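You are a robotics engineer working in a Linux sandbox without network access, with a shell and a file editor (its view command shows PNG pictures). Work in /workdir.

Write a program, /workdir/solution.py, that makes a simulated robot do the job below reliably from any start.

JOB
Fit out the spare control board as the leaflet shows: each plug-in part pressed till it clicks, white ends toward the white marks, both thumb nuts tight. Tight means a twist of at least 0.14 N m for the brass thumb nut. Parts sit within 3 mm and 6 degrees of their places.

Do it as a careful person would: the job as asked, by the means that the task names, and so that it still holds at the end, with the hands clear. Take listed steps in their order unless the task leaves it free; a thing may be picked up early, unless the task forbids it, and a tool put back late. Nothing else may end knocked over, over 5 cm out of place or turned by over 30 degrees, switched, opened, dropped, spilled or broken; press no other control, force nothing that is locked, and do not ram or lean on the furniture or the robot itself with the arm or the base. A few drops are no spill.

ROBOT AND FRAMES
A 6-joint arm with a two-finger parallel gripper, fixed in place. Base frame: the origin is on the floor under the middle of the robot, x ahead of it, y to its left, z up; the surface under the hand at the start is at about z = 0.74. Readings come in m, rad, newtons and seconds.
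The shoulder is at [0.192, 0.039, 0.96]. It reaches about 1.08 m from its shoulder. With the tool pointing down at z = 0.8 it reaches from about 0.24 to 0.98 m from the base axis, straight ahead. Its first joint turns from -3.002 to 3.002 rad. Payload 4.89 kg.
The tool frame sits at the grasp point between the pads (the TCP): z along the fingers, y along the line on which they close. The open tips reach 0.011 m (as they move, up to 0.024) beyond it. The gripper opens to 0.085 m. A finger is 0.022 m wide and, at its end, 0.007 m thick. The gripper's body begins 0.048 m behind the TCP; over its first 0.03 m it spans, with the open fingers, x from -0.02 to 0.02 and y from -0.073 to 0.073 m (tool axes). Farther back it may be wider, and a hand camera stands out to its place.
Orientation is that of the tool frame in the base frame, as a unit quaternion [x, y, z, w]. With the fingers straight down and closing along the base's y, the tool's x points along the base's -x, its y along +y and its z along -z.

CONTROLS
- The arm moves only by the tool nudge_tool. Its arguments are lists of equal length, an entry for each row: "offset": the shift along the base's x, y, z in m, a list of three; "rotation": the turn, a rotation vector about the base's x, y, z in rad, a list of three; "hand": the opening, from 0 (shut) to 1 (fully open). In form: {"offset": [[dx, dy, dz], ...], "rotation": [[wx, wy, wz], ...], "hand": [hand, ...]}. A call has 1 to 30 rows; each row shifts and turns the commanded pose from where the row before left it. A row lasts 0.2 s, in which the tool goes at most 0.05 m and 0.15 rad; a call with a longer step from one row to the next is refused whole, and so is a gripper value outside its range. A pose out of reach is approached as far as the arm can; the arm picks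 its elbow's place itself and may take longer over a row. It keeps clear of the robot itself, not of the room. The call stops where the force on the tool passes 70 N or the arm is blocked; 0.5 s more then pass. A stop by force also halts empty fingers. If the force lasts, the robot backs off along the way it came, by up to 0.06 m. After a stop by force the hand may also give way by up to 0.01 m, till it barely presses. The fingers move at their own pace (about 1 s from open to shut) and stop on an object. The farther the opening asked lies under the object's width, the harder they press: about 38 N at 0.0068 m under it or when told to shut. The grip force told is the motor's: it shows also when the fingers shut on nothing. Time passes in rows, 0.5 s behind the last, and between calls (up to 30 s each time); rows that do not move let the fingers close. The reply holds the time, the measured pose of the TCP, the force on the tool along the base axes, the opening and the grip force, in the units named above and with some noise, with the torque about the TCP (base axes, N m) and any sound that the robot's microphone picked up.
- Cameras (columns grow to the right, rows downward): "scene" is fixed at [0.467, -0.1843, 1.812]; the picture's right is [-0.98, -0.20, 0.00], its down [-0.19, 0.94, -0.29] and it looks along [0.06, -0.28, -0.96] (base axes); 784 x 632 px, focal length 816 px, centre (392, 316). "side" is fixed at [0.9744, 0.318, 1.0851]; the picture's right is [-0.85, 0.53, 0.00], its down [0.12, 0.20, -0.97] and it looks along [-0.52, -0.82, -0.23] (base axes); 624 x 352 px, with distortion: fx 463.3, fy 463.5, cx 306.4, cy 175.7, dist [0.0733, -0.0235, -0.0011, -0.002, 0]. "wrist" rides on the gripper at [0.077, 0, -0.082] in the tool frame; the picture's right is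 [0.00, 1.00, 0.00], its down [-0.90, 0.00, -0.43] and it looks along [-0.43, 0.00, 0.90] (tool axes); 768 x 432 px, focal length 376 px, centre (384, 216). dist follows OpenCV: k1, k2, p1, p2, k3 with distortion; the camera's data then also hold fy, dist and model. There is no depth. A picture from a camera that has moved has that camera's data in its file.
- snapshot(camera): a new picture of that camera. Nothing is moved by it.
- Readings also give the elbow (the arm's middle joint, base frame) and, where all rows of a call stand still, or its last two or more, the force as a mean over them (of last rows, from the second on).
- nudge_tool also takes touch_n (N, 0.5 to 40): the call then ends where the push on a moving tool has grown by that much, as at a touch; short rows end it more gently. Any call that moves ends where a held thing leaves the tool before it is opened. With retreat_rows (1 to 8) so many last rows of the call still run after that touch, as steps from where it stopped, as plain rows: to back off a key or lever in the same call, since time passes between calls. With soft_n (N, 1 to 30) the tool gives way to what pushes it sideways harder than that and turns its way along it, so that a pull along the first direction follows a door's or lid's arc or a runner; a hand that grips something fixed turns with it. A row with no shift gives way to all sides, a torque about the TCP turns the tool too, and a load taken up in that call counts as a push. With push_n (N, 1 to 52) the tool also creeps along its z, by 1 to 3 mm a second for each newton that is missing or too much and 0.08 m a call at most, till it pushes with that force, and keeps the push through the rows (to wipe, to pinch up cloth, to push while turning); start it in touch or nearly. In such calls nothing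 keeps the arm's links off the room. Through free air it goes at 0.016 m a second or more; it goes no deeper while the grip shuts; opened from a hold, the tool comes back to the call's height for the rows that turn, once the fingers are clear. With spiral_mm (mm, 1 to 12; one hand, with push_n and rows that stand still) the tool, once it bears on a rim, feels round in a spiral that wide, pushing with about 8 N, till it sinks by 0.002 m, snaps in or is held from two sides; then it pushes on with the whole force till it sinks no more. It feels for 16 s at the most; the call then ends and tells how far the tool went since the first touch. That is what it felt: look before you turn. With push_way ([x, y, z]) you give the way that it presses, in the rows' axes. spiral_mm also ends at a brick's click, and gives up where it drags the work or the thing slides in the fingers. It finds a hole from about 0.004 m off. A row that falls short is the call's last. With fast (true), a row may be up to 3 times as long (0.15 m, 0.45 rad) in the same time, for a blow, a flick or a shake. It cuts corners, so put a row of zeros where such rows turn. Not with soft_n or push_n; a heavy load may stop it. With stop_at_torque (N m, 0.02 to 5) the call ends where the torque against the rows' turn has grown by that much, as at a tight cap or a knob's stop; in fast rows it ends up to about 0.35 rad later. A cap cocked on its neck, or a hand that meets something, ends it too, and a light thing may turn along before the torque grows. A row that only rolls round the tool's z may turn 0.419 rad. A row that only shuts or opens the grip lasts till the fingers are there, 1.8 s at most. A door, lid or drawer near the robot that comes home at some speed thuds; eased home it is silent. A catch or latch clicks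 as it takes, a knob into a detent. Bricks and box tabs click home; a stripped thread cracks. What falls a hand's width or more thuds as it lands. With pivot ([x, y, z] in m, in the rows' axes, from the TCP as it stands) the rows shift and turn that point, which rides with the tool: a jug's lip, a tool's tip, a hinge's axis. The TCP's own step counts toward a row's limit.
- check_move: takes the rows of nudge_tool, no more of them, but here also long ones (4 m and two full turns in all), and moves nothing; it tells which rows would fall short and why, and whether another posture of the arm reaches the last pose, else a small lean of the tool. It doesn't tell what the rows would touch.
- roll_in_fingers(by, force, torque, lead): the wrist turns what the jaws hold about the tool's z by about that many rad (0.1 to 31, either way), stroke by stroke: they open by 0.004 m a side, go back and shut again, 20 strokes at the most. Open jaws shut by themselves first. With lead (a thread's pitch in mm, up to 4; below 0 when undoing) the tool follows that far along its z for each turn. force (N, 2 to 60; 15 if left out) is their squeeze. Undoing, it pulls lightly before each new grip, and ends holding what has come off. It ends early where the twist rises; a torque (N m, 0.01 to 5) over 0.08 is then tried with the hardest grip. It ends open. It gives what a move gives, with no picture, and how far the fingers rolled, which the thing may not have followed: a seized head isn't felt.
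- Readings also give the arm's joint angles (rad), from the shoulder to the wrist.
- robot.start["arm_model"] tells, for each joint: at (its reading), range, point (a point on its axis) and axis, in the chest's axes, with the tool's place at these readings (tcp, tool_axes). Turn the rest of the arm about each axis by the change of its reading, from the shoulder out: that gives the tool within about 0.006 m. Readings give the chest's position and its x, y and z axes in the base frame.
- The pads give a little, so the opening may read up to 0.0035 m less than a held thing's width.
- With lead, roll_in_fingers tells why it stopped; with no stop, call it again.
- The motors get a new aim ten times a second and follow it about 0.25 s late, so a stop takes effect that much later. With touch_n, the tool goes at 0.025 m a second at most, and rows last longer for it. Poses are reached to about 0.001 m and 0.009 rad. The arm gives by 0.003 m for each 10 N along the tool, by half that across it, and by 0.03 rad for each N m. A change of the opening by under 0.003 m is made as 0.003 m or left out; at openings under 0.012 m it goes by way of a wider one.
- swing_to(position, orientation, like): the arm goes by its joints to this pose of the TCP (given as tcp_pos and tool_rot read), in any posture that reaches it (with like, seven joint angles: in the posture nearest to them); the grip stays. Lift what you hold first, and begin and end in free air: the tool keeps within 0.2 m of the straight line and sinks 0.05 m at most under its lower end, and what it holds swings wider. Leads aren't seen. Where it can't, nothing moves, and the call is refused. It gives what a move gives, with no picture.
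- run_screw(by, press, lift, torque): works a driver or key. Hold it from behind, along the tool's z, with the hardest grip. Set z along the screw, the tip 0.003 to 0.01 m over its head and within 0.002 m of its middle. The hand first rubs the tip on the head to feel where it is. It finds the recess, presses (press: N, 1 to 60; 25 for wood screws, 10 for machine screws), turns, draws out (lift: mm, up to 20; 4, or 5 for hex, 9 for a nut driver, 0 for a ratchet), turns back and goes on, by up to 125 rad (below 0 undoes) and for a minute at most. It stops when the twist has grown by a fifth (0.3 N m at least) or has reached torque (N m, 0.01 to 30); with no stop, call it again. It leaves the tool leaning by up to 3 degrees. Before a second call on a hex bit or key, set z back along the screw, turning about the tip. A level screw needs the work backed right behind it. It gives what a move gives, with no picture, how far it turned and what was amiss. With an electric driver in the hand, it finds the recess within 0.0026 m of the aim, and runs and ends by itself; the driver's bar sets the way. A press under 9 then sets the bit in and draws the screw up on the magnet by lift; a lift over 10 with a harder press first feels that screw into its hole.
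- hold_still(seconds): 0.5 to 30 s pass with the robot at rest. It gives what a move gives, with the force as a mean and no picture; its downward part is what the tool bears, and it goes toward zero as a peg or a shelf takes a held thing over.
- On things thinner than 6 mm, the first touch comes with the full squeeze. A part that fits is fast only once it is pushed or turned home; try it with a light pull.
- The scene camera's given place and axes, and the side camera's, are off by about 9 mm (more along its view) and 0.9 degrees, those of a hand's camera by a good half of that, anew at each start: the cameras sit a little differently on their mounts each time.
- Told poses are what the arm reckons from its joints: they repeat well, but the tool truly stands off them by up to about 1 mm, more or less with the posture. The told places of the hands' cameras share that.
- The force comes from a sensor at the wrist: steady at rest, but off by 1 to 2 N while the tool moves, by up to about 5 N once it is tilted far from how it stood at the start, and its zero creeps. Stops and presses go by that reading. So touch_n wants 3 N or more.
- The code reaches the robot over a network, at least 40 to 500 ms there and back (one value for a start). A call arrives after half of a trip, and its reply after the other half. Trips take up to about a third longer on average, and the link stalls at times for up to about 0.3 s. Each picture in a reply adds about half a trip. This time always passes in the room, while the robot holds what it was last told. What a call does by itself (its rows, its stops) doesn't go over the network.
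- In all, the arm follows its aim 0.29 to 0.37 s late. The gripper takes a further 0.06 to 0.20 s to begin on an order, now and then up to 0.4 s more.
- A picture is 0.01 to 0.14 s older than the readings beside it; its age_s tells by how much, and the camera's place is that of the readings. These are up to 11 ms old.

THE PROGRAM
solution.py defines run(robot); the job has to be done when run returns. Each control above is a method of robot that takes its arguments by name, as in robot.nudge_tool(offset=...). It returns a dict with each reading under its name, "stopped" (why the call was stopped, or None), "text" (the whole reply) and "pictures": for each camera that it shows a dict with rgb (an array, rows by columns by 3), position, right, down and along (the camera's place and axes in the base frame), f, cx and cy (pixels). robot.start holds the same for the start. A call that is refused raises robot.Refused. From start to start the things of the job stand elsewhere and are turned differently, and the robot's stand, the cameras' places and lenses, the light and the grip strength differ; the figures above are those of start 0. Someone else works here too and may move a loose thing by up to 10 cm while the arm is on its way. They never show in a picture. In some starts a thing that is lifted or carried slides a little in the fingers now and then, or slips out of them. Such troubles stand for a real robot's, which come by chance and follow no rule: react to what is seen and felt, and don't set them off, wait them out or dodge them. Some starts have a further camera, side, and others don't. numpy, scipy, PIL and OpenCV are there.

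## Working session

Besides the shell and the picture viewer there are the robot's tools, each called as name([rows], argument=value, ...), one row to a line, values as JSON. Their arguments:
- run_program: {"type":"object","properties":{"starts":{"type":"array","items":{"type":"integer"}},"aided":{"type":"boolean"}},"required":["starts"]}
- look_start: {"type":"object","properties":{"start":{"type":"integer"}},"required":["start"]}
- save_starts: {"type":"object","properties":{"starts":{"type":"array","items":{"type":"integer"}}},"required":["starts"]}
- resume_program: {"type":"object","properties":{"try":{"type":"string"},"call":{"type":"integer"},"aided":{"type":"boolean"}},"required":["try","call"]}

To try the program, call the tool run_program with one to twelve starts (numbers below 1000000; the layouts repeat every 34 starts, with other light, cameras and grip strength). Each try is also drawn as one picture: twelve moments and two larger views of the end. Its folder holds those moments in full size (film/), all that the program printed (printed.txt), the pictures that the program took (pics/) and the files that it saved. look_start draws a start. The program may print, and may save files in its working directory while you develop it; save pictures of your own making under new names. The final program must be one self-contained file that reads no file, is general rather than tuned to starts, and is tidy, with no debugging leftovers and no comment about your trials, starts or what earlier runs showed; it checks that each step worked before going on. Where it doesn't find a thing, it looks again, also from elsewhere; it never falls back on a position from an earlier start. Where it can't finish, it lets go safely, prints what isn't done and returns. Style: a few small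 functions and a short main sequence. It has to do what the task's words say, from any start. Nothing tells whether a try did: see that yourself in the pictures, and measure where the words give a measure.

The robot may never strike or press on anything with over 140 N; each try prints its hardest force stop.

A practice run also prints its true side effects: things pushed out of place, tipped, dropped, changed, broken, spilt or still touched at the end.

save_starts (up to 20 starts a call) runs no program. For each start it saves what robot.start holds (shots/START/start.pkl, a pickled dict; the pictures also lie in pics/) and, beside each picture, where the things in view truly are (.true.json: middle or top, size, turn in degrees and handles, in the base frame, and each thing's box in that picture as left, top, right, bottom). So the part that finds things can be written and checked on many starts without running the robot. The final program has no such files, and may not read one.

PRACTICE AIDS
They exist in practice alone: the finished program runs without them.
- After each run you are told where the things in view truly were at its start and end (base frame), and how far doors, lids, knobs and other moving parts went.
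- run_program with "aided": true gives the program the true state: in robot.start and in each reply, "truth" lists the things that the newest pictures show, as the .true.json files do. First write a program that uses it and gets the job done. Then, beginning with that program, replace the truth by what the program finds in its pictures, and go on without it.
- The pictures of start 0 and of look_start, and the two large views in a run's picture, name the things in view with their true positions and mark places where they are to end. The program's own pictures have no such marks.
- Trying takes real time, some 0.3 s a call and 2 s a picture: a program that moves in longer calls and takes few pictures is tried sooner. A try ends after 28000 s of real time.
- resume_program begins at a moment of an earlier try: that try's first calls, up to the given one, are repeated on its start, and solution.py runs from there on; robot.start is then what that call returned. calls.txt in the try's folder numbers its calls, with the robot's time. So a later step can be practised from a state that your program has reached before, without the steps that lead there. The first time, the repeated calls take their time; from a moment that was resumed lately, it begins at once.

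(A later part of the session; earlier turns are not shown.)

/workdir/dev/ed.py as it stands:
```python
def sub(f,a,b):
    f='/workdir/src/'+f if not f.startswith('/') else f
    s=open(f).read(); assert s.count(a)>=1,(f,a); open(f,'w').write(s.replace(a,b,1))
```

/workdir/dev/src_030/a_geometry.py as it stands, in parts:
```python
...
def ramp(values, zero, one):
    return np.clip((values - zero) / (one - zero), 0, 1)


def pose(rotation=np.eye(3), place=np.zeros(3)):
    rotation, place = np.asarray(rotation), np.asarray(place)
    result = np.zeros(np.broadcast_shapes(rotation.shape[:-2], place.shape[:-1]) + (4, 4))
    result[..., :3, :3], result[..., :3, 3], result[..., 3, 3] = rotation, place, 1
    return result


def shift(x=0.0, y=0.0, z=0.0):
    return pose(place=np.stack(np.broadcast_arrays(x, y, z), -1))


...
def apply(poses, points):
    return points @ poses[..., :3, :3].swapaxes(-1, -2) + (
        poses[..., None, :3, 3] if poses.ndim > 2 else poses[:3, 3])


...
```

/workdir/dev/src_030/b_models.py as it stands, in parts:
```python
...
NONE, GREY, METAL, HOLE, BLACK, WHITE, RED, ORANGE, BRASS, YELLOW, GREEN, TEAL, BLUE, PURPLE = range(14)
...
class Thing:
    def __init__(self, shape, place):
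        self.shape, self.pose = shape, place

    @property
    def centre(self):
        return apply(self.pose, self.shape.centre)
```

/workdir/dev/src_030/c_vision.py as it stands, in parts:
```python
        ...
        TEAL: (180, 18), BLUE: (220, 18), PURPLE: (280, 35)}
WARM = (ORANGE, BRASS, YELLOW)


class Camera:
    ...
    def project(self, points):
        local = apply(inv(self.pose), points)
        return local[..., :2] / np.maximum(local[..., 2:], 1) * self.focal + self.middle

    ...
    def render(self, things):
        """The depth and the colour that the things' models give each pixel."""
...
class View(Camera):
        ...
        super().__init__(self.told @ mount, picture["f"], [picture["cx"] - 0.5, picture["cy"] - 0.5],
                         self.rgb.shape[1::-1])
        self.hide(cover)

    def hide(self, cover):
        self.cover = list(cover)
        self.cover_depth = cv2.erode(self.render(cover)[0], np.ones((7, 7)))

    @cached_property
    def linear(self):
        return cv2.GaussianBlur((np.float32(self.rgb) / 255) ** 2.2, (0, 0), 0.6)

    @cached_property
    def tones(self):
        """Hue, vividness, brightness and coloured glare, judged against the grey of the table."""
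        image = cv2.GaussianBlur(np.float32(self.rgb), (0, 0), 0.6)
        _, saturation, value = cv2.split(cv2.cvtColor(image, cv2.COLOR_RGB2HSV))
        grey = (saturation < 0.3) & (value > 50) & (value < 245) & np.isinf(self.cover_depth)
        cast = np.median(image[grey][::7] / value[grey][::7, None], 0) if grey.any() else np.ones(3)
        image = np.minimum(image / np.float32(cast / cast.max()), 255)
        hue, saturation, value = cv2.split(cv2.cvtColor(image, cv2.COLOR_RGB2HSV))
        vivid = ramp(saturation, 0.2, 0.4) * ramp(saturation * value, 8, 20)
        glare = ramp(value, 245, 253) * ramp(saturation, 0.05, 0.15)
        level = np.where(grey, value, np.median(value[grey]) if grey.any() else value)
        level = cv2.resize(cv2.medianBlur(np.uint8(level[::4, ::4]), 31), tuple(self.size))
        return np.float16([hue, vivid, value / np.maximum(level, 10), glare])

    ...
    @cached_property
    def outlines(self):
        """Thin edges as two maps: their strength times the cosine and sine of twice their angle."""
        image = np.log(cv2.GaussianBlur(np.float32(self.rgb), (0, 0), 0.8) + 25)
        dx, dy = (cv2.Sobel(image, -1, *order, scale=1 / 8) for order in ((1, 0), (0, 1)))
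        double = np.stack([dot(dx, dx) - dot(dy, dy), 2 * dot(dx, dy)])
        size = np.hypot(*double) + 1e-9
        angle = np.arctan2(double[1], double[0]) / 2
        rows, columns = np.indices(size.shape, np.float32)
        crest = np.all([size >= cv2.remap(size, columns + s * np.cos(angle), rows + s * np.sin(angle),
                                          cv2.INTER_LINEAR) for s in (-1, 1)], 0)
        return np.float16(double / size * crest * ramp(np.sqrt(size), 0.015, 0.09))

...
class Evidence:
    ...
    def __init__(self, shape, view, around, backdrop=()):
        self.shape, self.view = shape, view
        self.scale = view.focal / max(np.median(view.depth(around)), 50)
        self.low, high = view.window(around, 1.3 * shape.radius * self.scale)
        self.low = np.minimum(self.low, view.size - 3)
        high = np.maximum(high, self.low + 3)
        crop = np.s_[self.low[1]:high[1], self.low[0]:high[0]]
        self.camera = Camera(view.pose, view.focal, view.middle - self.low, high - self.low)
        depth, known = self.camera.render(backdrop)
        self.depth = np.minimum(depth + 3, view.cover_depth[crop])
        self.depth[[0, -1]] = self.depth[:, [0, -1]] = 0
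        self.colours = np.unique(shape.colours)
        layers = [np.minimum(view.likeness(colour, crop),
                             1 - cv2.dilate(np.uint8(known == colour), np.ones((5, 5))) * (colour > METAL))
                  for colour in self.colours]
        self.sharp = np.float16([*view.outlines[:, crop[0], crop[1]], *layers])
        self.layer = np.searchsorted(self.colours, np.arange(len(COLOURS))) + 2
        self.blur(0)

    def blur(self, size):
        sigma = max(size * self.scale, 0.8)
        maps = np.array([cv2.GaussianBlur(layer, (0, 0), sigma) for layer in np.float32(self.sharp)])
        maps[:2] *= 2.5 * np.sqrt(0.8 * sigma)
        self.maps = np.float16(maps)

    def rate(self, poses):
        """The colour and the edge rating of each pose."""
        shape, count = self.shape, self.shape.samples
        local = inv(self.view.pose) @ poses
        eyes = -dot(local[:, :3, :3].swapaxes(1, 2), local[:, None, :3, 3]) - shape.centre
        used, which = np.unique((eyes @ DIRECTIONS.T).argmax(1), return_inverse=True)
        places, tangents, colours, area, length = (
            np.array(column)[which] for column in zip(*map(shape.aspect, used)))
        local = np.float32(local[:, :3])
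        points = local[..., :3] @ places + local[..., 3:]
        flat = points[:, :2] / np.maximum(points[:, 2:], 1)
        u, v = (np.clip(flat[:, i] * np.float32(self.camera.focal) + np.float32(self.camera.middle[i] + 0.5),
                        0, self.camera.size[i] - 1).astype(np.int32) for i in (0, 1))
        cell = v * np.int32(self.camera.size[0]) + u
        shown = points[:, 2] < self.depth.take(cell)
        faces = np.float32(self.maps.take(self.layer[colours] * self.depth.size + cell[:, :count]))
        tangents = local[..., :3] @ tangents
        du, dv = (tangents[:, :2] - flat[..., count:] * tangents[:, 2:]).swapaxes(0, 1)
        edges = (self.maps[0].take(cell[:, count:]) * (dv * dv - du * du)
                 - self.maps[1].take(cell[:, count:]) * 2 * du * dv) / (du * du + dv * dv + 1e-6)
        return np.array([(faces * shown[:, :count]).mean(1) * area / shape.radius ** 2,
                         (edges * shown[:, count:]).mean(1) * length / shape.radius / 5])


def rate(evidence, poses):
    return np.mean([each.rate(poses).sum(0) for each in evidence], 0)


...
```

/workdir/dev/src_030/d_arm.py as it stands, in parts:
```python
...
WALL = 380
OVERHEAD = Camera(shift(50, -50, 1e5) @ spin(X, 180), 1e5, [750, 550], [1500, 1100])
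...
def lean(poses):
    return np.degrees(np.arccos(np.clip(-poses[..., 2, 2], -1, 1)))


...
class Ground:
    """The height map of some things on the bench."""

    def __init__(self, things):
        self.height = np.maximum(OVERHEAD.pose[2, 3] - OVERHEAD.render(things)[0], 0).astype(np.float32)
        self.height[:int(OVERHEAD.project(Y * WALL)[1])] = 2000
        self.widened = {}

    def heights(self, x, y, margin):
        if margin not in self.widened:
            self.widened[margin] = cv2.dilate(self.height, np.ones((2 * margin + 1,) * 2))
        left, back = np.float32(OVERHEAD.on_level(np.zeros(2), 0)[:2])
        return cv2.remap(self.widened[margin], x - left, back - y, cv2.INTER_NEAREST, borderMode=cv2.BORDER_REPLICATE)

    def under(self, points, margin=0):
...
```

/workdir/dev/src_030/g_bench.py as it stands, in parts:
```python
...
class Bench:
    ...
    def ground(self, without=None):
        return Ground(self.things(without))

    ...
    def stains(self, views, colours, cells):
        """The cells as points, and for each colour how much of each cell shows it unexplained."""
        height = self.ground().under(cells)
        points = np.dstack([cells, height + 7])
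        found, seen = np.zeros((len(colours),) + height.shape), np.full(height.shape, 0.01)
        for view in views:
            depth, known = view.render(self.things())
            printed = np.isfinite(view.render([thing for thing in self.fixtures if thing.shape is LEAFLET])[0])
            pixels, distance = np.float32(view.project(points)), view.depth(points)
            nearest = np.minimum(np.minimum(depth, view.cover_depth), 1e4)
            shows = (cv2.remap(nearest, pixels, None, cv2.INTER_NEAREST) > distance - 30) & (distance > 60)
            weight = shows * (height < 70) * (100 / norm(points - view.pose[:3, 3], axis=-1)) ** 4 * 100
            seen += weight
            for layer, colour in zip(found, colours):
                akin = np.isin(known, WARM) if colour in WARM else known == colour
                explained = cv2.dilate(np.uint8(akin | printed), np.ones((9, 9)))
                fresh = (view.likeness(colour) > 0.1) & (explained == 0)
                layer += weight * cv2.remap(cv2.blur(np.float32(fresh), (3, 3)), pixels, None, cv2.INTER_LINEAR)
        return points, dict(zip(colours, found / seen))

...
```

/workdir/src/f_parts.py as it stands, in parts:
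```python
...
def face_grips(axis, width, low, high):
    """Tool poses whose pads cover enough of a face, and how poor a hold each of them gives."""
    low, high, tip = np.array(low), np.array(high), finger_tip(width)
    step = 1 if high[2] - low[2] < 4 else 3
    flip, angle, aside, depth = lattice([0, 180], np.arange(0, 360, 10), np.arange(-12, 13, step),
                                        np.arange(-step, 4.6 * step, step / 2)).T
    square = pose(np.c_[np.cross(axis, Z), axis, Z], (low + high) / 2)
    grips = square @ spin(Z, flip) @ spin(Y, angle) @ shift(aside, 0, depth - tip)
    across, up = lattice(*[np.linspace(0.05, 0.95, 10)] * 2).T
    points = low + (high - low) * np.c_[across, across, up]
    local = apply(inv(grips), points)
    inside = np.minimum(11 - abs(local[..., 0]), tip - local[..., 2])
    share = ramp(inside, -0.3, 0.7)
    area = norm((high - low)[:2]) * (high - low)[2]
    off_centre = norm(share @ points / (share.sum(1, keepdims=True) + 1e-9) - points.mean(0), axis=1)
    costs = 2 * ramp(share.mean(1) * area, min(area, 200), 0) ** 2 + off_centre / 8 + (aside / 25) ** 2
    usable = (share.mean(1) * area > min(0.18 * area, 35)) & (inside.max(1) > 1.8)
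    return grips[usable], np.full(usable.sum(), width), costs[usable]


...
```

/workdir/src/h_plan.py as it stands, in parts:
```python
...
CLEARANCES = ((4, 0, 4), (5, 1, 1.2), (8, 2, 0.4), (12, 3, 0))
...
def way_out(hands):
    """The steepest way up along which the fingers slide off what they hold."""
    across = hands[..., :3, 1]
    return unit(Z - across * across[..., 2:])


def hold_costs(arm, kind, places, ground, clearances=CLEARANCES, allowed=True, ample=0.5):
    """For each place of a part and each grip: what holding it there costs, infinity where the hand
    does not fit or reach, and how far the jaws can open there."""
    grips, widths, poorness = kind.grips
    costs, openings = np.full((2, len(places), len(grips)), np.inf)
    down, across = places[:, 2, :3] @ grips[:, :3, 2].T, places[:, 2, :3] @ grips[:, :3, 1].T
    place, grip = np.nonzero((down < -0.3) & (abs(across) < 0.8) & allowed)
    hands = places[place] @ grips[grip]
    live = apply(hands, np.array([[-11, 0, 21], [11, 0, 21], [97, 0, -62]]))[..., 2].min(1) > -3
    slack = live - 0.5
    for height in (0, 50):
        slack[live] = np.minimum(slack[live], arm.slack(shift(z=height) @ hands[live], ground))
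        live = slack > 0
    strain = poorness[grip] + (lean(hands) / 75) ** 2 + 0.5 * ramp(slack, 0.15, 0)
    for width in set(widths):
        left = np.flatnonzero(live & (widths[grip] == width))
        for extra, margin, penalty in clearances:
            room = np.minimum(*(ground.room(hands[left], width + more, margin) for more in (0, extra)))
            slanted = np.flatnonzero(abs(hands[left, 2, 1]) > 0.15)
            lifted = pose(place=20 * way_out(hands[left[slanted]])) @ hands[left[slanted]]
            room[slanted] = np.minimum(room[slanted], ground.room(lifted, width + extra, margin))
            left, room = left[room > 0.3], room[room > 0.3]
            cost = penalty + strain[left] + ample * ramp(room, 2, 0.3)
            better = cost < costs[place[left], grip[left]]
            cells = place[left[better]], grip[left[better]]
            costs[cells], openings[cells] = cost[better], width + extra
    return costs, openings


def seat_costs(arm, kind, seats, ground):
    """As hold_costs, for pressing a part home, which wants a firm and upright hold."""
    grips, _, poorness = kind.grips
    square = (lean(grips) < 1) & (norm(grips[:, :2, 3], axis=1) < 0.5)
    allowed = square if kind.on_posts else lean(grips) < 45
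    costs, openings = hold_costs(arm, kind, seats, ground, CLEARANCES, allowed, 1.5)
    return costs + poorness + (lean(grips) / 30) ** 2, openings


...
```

```bash
cd /workdir; cat > /tmp/e.py <<'E'
exec(open('/workdir/dev/ed.py').read())
s=open('/workdir/src/c_vision.py').read()
for n in ('linear','tones','outlines'):
    s=s.replace('    @cached_property\n    def %s(self)'%n,'    @property\n    @lru_cache(maxsize=3)\n    def %s(self)'%n)
open('/workdir/src/c_vision.py','w').write(s)
sub('c_vision.py','self.cover_depth = cv2.erode(self.render(cover)[0], np.ones((7, 7)))','self.cover_depth = np.float16(cv2.erode(self.render(cover)[0], np.ones((7, 7))))')
sub('c_vision.py','self.depth = np.minimum(depth + 3, view.cover_depth[crop])','self.depth = np.minimum(np.float16(np.minimum(depth + 3, 1e4)), view.cover_depth[crop])')
sub('c_vision.py','self.sharp = np.float16([*view.outlines[:, crop[0], crop[1]], *layers])','self.sharp = np.int8(np.round(np.array([*view.outlines[:, crop[0], crop[1]], *layers]) * 127))')
sub('c_vision.py','for layer in np.float32(self.sharp)])','for layer in np.float32(self.sharp) / 127])')
sub('c_vision.py','''    return np.mean([each.rate(poses).sum(0) for each in evidence], 0)''','''    batches = np.array_split(poses, len(poses) // 400 + 1)
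    return np.concatenate([np.mean([each.rate(batch) for each in evidence], 0) for batch in batches])''')
sub('c_vision.py','''        """The colour and the edge rating of each pose."""''','''        """How well the colours and the edges of each pose suit the view."""''')
sub('c_vision.py','''        return np.array([(faces * shown[:, :count]).mean(1) * area / shape.radius ** 2,
                         (edges * shown[:, count:]).mean(1) * length / shape.radius / 5])''','''        return ((faces * shown[:, :count]).mean(1) * area / shape.radius ** 2
                + (edges * shown[:, count:]).mean(1) * length / shape.radius / 5)''')
s=open('/workdir/src/h_plan.py').read()
a,b=s.index('def hold_costs'),s.index('def seat_costs')
s=s[:a]+'''def hold_costs(arm, kind, places, ground, clearances=CLEARANCES, allowed=True, ample=0.5):
    """For each place of a part and each grip: what holding it there costs, infinity where the hand
    does not fit or reach, and how far the jaws can open there."""
    grips, widths, poorness = kind.grips

    def at(place):
        costs, openings = np.full((2, len(grips)), np.inf)
        hands = place @ grips
        slack = ((lean(hands) < 72.5) & (abs(hands[:, 2, 1]) < 0.8) & allowed
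                 & (apply(hands, np.array([[-11, 0, 21], [11, 0, 21], [97, 0, -62]]))[..., 2].min(1) > -3)) - 0.5
        for height in (0, 50):
            slack[slack > 0] = np.minimum(slack[slack > 0], arm.slack(shift(z=height) @ hands[slack > 0], ground))
        strain = poorness + (lean(hands) / 75) ** 2 + 0.5 * ramp(slack, 0.15, 0)
        for width in set(widths):
            left = np.flatnonzero((slack > 0) & (widths == width))
            for extra, margin, penalty in clearances:
                room = room_to_hold(hands[left], width, width + extra, ground, margin)
                left, room = left[room > 0.3], room[room > 0.3]
                cost = penalty + strain[left] + ample * ramp(room, 2, 0.3)
                better = cost < costs[left]
                costs[left[better]], openings[left[better]] = cost[better], width + extra
        return costs, openings

    return np.stack([at(place) for place in places], 1)


'''+s[b:]
s=s.replace('def hold_costs','''def room_to_hold(hands, width, opening, ground, margin):
    """The least room under each hand as it comes in and as its jaws close."""
    room = np.minimum(ground.room(hands, width, margin), ground.room(hands, opening, margin))
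    slanted = abs(hands[:, 2, 1]) > 0.15
    lifted = pose(place=20 * way_out(hands[slanted])) @ hands[slanted]
    room[slanted] = np.minimum(room[slanted], ground.room(lifted, opening, margin))
    return room


def hold_costs''',1)
open('/workdir/src/h_plan.py','w').write(s)
E
grep -n "\.rate(" src/*.py; python3 /tmp/e.py; python3 dev/mem.py | cut -c1-330
```

```text
src/c_vision.py:188:    return np.mean([each.rate(poses).sum(0) for each in evidence], 0)
imports 100.954112
views now 141 cpu 1.1 [('hide', 141), ('hide/render/cast', 140), ('', 139), ('__init__/hide', 139)]
fixtures now 299 cpu 33.8 [('find_fixtures/find_flat/climb/blur', 323), ('find_fixtures/find_flat/climb/rate/rate', 315), ('find_fixtures/find_flat/climb/rate/rate/<genexpr>', 315), ('find_fixtures/find_flat/climb/rate/rate/dot', 315)]
[array([ -0.55, 174.63]), array([-239.49,   -5.74]), array([280.08,  16.93])] [array([0., 0.]), array([ -0.55, 174.66]), array([-239.66,   -6.09]), array([280.1 ,  16.94]), array([0., 0.])]
stains now 300 cpu 36.5 [('stains/render/cast', 300), ('stains/render', 300), ('stains/project/apply', 300), ('stains/project', 300)]
ground now 300 cpu 36.6 [('ground/__init__/render', 300), ('ground/__init__/render/cast', 300), ('ground/__init__/render/rays', 300), ('ground/__init__', 300)]
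viewpoints now 300 cpu 36.7 [('viewpoints/room/gap/heights', 300), ('viewpoints/under/heights', 300), ('viewpoints/room/gap', 300), ('viewpoints/reaches/slack/posture/apply', 300)]
fit now 300 cpu 39.9 [('fit_part/refine/<genexpr>/edge_terms/project', 300), ('fit_part/refine/<genexpr>/edge_terms/edge_offsets/<genexpr>', 300), ('fit_part/refine/<genexpr>/edge_terms/edge_offsets', 300), ('fit_part/refine/<genexpr>/edge_terms', 300)]
fit now 262 cpu 41.7 [('hide/render/cast', 300), ('hide/render', 300), ('ground/__init__/render', 300), ('ground/__init__/render/cast', 300)]
fit now 267 cpu 43.2 [('ground/__init__', 288), ('fit_part/<genexpr>/likeness/<genexpr>', 267), ('fit_part/<genexpr>/likeness', 267), ('fit_part/<genexpr>/likeness/ramp', 267)]
fit now 268 cpu 45.8 [('ground/__init__', 281), ('fit_part/rate/rate', 268), ('fit_part/<genexpr>/likeness/<genexpr>', 268), ('fit_part/<genexpr>/likeness', 268)]
fit now 265 cpu 47.8 [('ground/__init__', 280), ('', 268), ('hide/render', 268), ('hide/render/cast', 268)]
freed now 265 cpu 47.8 []
plan now 261 cpu 50.4 [('plan_move', 369), ('plan_move/hold_costs', 327), ('plan_move/hold_costs/at/apply', 314), ('plan_move/hold_costs/at/slack/posture', 314)]
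plan now 287 cpu 50.9 [('plan_move/hold_costs/at/room_to_hold/room/gap', 287), ('plan_move/hold_costs/at/room_to_hold/room/gap/heights', 287), ('plan_move/hold_costs/at/room_to_hold/room/gap/<genexpr>', 287), ('plan_move/seat_costs/hold_costs/at', 287)]
plan now 261 cpu 53.3 [('plan_move', 350), ('plan_move/hold_costs', 325), ('plan_move/hold_costs/at', 314), ('plan_move/hold_costs/at/apply', 314)]
plan now 275 cpu 54.7 [('plan_move/grips/<genexpr>/face_grips/apply', 363), ('plan_move/grips/<genexpr>/face_grips', 361), ('plan_move/grips/<genexpr>/face_grips/ramp', 347), ('plan_move/hold_costs/at', 334)]
plan now 275 cpu 56.0 [('plan_move/grips/<genexpr>/face_grips/apply', 374), ('plan_move/grips/<genexpr>/face_grips', 361), ('plan_move/grips/<genexpr>/face_grips/ramp', 361), ('plan_move', 339)]
plan now 275 cpu 57.6 [('plan_move/grips/<genexpr>/face_grips/apply', 374), ('plan_move/grips/<genexpr>/face_grips', 361), ('plan_move/grips/<genexpr>/face_grips/ramp', 361), ('plan_move', 344)]
plan now 308 cpu 58.0 [('plan_move/hold_costs/at/slack/posture', 308), ('plan_move/hold_costs/at/slack/gap/heights', 308), ('plan_move/hold_costs/at/slack', 308), ('plan_move/hold_costs/at/room_to_hold/room/gap', 308)]
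plan now 275 cpu 59.3 [('plan_move', 340), ('plan_move/hold_costs', 335), ('plan_move/hold_costs/at', 334), ('plan_move/hold_costs/at/slack/gap/heights', 334)]
shove now 275 cpu 60.0 [('plan_shove/<genexpr>/pushing_stroke/room/gap', 354), ('plan_shove/<genexpr>/pushing_stroke/room/gap/<genexpr>', 354), ('plan_shove/<genexpr>/pushing_stroke/room/gap/heights', 354), ('lan_shove/<genexpr>/pushing_stroke/reaches/slack/gap/heights', 354)]/workdir/src/c_vision.py:63: RuntimeWarning: overflow encountered in cast
  self.cover_depth = np.float16(cv2.erode(self.render(cover)[0], np.ones((7, 7))))
```

```bash
cd /workdir; cat > /tmp/e.py <<'E'
exec(open('/workdir/dev/ed.py').read())
sub('c_vision.py','self.cover_depth = np.float16(cv2.erode(self.render(cover)[0], np.ones((7, 7))))','self.cover_depth = np.float16(cv2.erode(np.minimum(self.render(cover)[0], FAR), np.ones((7, 7))))')
sub('c_vision.py','WARM = (ORANGE, BRASS, YELLOW)\n','WARM = (ORANGE, BRASS, YELLOW)\nFAR = 10000\n')
sub('c_vision.py','np.isinf(self.cover_depth)','(self.cover_depth == FAR)')
sub('c_vision.py','self.depth = np.minimum(np.float16(np.minimum(depth + 3, 1e4)), view.cover_depth[crop])','self.depth = np.float16(np.minimum(depth + 3, view.cover_depth[crop]))')
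sub('g_bench.py','nearest = np.minimum(np.minimum(depth, view.cover_depth), 1e4)','nearest = np.minimum(depth, view.cover_depth)')
sub('d_arm.py','''    """The height map of some things on the bench."""''','''    """The height map of some things on the bench, kept in tenths of a mm."""''')
sub('d_arm.py','''        self.height = np.maximum(OVERHEAD.pose[2, 3] - OVERHEAD.render(things)[0], 0).astype(np.float32)
        self.height[:int(OVERHEAD.project(Y * WALL)[1])] = 2000
''','''        self.height = np.int16(np.maximum(np.float32(OVERHEAD.pose[2, 3]) - OVERHEAD.render(things)[0], 0) * 10 + 0.5)
        self.height[:int(OVERHEAD.project(Y * WALL)[1])] = 20000
''')
sub('d_arm.py','''        return cv2.remap(self.widened[margin], x - left, back - y, cv2.INTER_NEAREST, borderMode=cv2.BORDER_REPLICATE)
''','''        tenths = cv2.remap(self.widened[margin], x - left, back - y, cv2.INTER_NEAREST, None, cv2.BORDER_REPLICATE)
        return tenths / np.float32(10)
''')
sub('f_parts.py','local = apply(inv(grips), points)','local = apply(np.float32(inv(grips)), np.float32(points))')
sub('f_parts.py','share @ points / (','share @ np.float32(points) / (')
sub('h_plan.py','np.full((2, len(grips)), np.inf)','np.full((2, len(grips)), np.inf, np.float32)')
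E
python3 /tmp/e.py; grep -n "cover_depth" src/*.py | cut -c1-160; grep -n "def finger_tip" -A16 src/b_models.py;  python3 dev/mem.py | cut -c1-130
```

```text
src/c_vision.py:64:        self.cover_depth = np.float16(cv2.erode(np.minimum(self.render(cover)[0], FAR), np.ones((7, 7))))
src/c_vision.py:77:        grey = (saturation < 0.3) & (value > 50) & (value < 245) & (self.cover_depth == FAR)
src/c_vision.py:151:        self.depth = np.float16(np.minimum(depth + 3, view.cover_depth[crop]))
src/c_vision.py:235:    shown &= view.cover_depth[v, u] > depth
src/g_bench.py:51:            nearest = np.minimum(depth, view.cover_depth)
171:def finger_tip(opening):
172-    """How far the finger tips stand beyond the TCP."""
173-    return np.sqrt(57.5 ** 2 - (opening / 2 - 5.5) ** 2) - 33
174-
175-
176-def finger_prisms(opening):
177-    half, tip = opening / 2, finger_tip(opening)
178-    parts = ((22, 7.5, tip - 8, tip), (22, 14, tip - 40, tip - 8), (40, 31, -80, tip - 40))
179-    return [block(0, side * (half + thick / 2), width, thick, low, high, NONE)
180-            for side in (-1, 1) for width, thick, low, high in parts]
181-
182-
183-class Thing:
184-    def __init__(self, shape, place):
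185-        self.shape, self.pose = shape, place
186-
187-    @property
imports 101.08928
views now 146 cpu 1.0 [('hide/render/cast', 146), ('', 144), ('__init__/hide', 144), ('hide', 144)]
fixtures now 302 cpu 30.6 [('find_fixtures/find_flat/climb/blur', 317), ('find_fixtures/find_flat/climb/rate/rate/<genexpr>', 317)
[array([ -0.55, 174.63]), array([-239.49,   -5.74]), array([280.08,  16.93])] [array([0., 0.]), array([ -0.55, 174.66]), array([-2
stains now 302 cpu 33.3 [('stains', 302), ('stains/render/cast', 302), ('stains/render', 302), ('stains/project/apply', 302)]
ground now 302 cpu 33.3 [('ground/__init__/render', 302), ('ground/__init__/render/cast', 302), ('ground/__init__/render/rays', 30
viewpoints now 302 cpu 33.4 [('viewpoints/room/gap/heights', 302), ('viewpoints/room/gap', 302), ('viewpoints/reaches/slack/gap/he
fit now 303 cpu 36.5 [('fit_part/refine/<genexpr>/edge_terms/unit', 303), ('fit_part/refine/<genexpr>/edge_terms/edges_seen/cast/c
fit now 303 cpu 38.4 [('fit_part/search/climb/rate/rate', 303), ('fit_part/refine/<genexpr>/edge_terms/edges_seen/cast/cast', 303)
fit now 303 cpu 39.9 [('rt/refine/<genexpr>/edge_terms/edge_offsets/<genexpr>/linear', 303), ('fit_part/refine/<genexpr>/edge_term
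fit now 304 cpu 42.5 [('fit_part/refine/<genexpr>/edge_terms', 304), ('fit_part/refine/<genexpr>/edge_terms/edges_seen/cast/cast',
fit now 304 cpu 44.5 [('fit_part/search/climb/rate/rate', 304), ('fit_part/search/climb/rate/rate/<genexpr>', 304), ('fit_part/ref
freed now 304 cpu 44.6 []
plan now 312 cpu 47.3 [('plan_move', 312), ('plan_move/hold_costs/at/apply', 310), ('plan_move/hold_costs/at/slack/posture/unit', 
plan now 312 cpu 47.8 [('plan_move/hold_costs/at', 312), ('plan_move/hold_costs/at/room_to_hold/room/gap', 312), ('plan_move/hold_
plan now 312 cpu 50.1 [('plan_move/hold_costs/at', 312), ('plan_move/hold_costs/at/apply', 312), ('plan_move/hold_costs/at/slack/p
plan now 327 cpu 51.7 [('plan_move/grips/<genexpr>/face_grips', 370), ('plan_move/grips/<genexpr>/face_grips/ramp', 356), ('plan_m
plan now 366 cpu 53.3 [('plan_move/hold_costs/at', 366), ('plan_move/hold_costs/at/apply', 366), ('plan_move/hold_costs/at/slack/p
plan now 366 cpu 54.8 [('ground/__init__/render/rays', 366), ('ground/__init__/render/cast', 366), ('ground/__init__/render', 366)
plan now 366 cpu 55.2 [('', 366), ('ground/__init__/render/cast', 366), ('ground/__init__/render/rays', 366), ('ground/__init__/re
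plan now 366 cpu 56.6 [('plan_move/hold_costs/at/slack/gap/heights', 366), ('plan_move/hold_costs/at/slack', 366), ('plan_move/hol
shove now 366 cpu 57.3 [('ground/__init__/render', 366), ('ground/__init__/render/cast', 366), ('ground/__init__/render/rays', 366
```

```bash
cd /workdir; (nohup bash -c 'for i in $(seq 1 1500); do free -m | awk "/Mem/{print \$3}"; sleep 4; done' > tmp/mem.log 2>&1 &) ; sleep 1; echo ok
```

```text
ok
```

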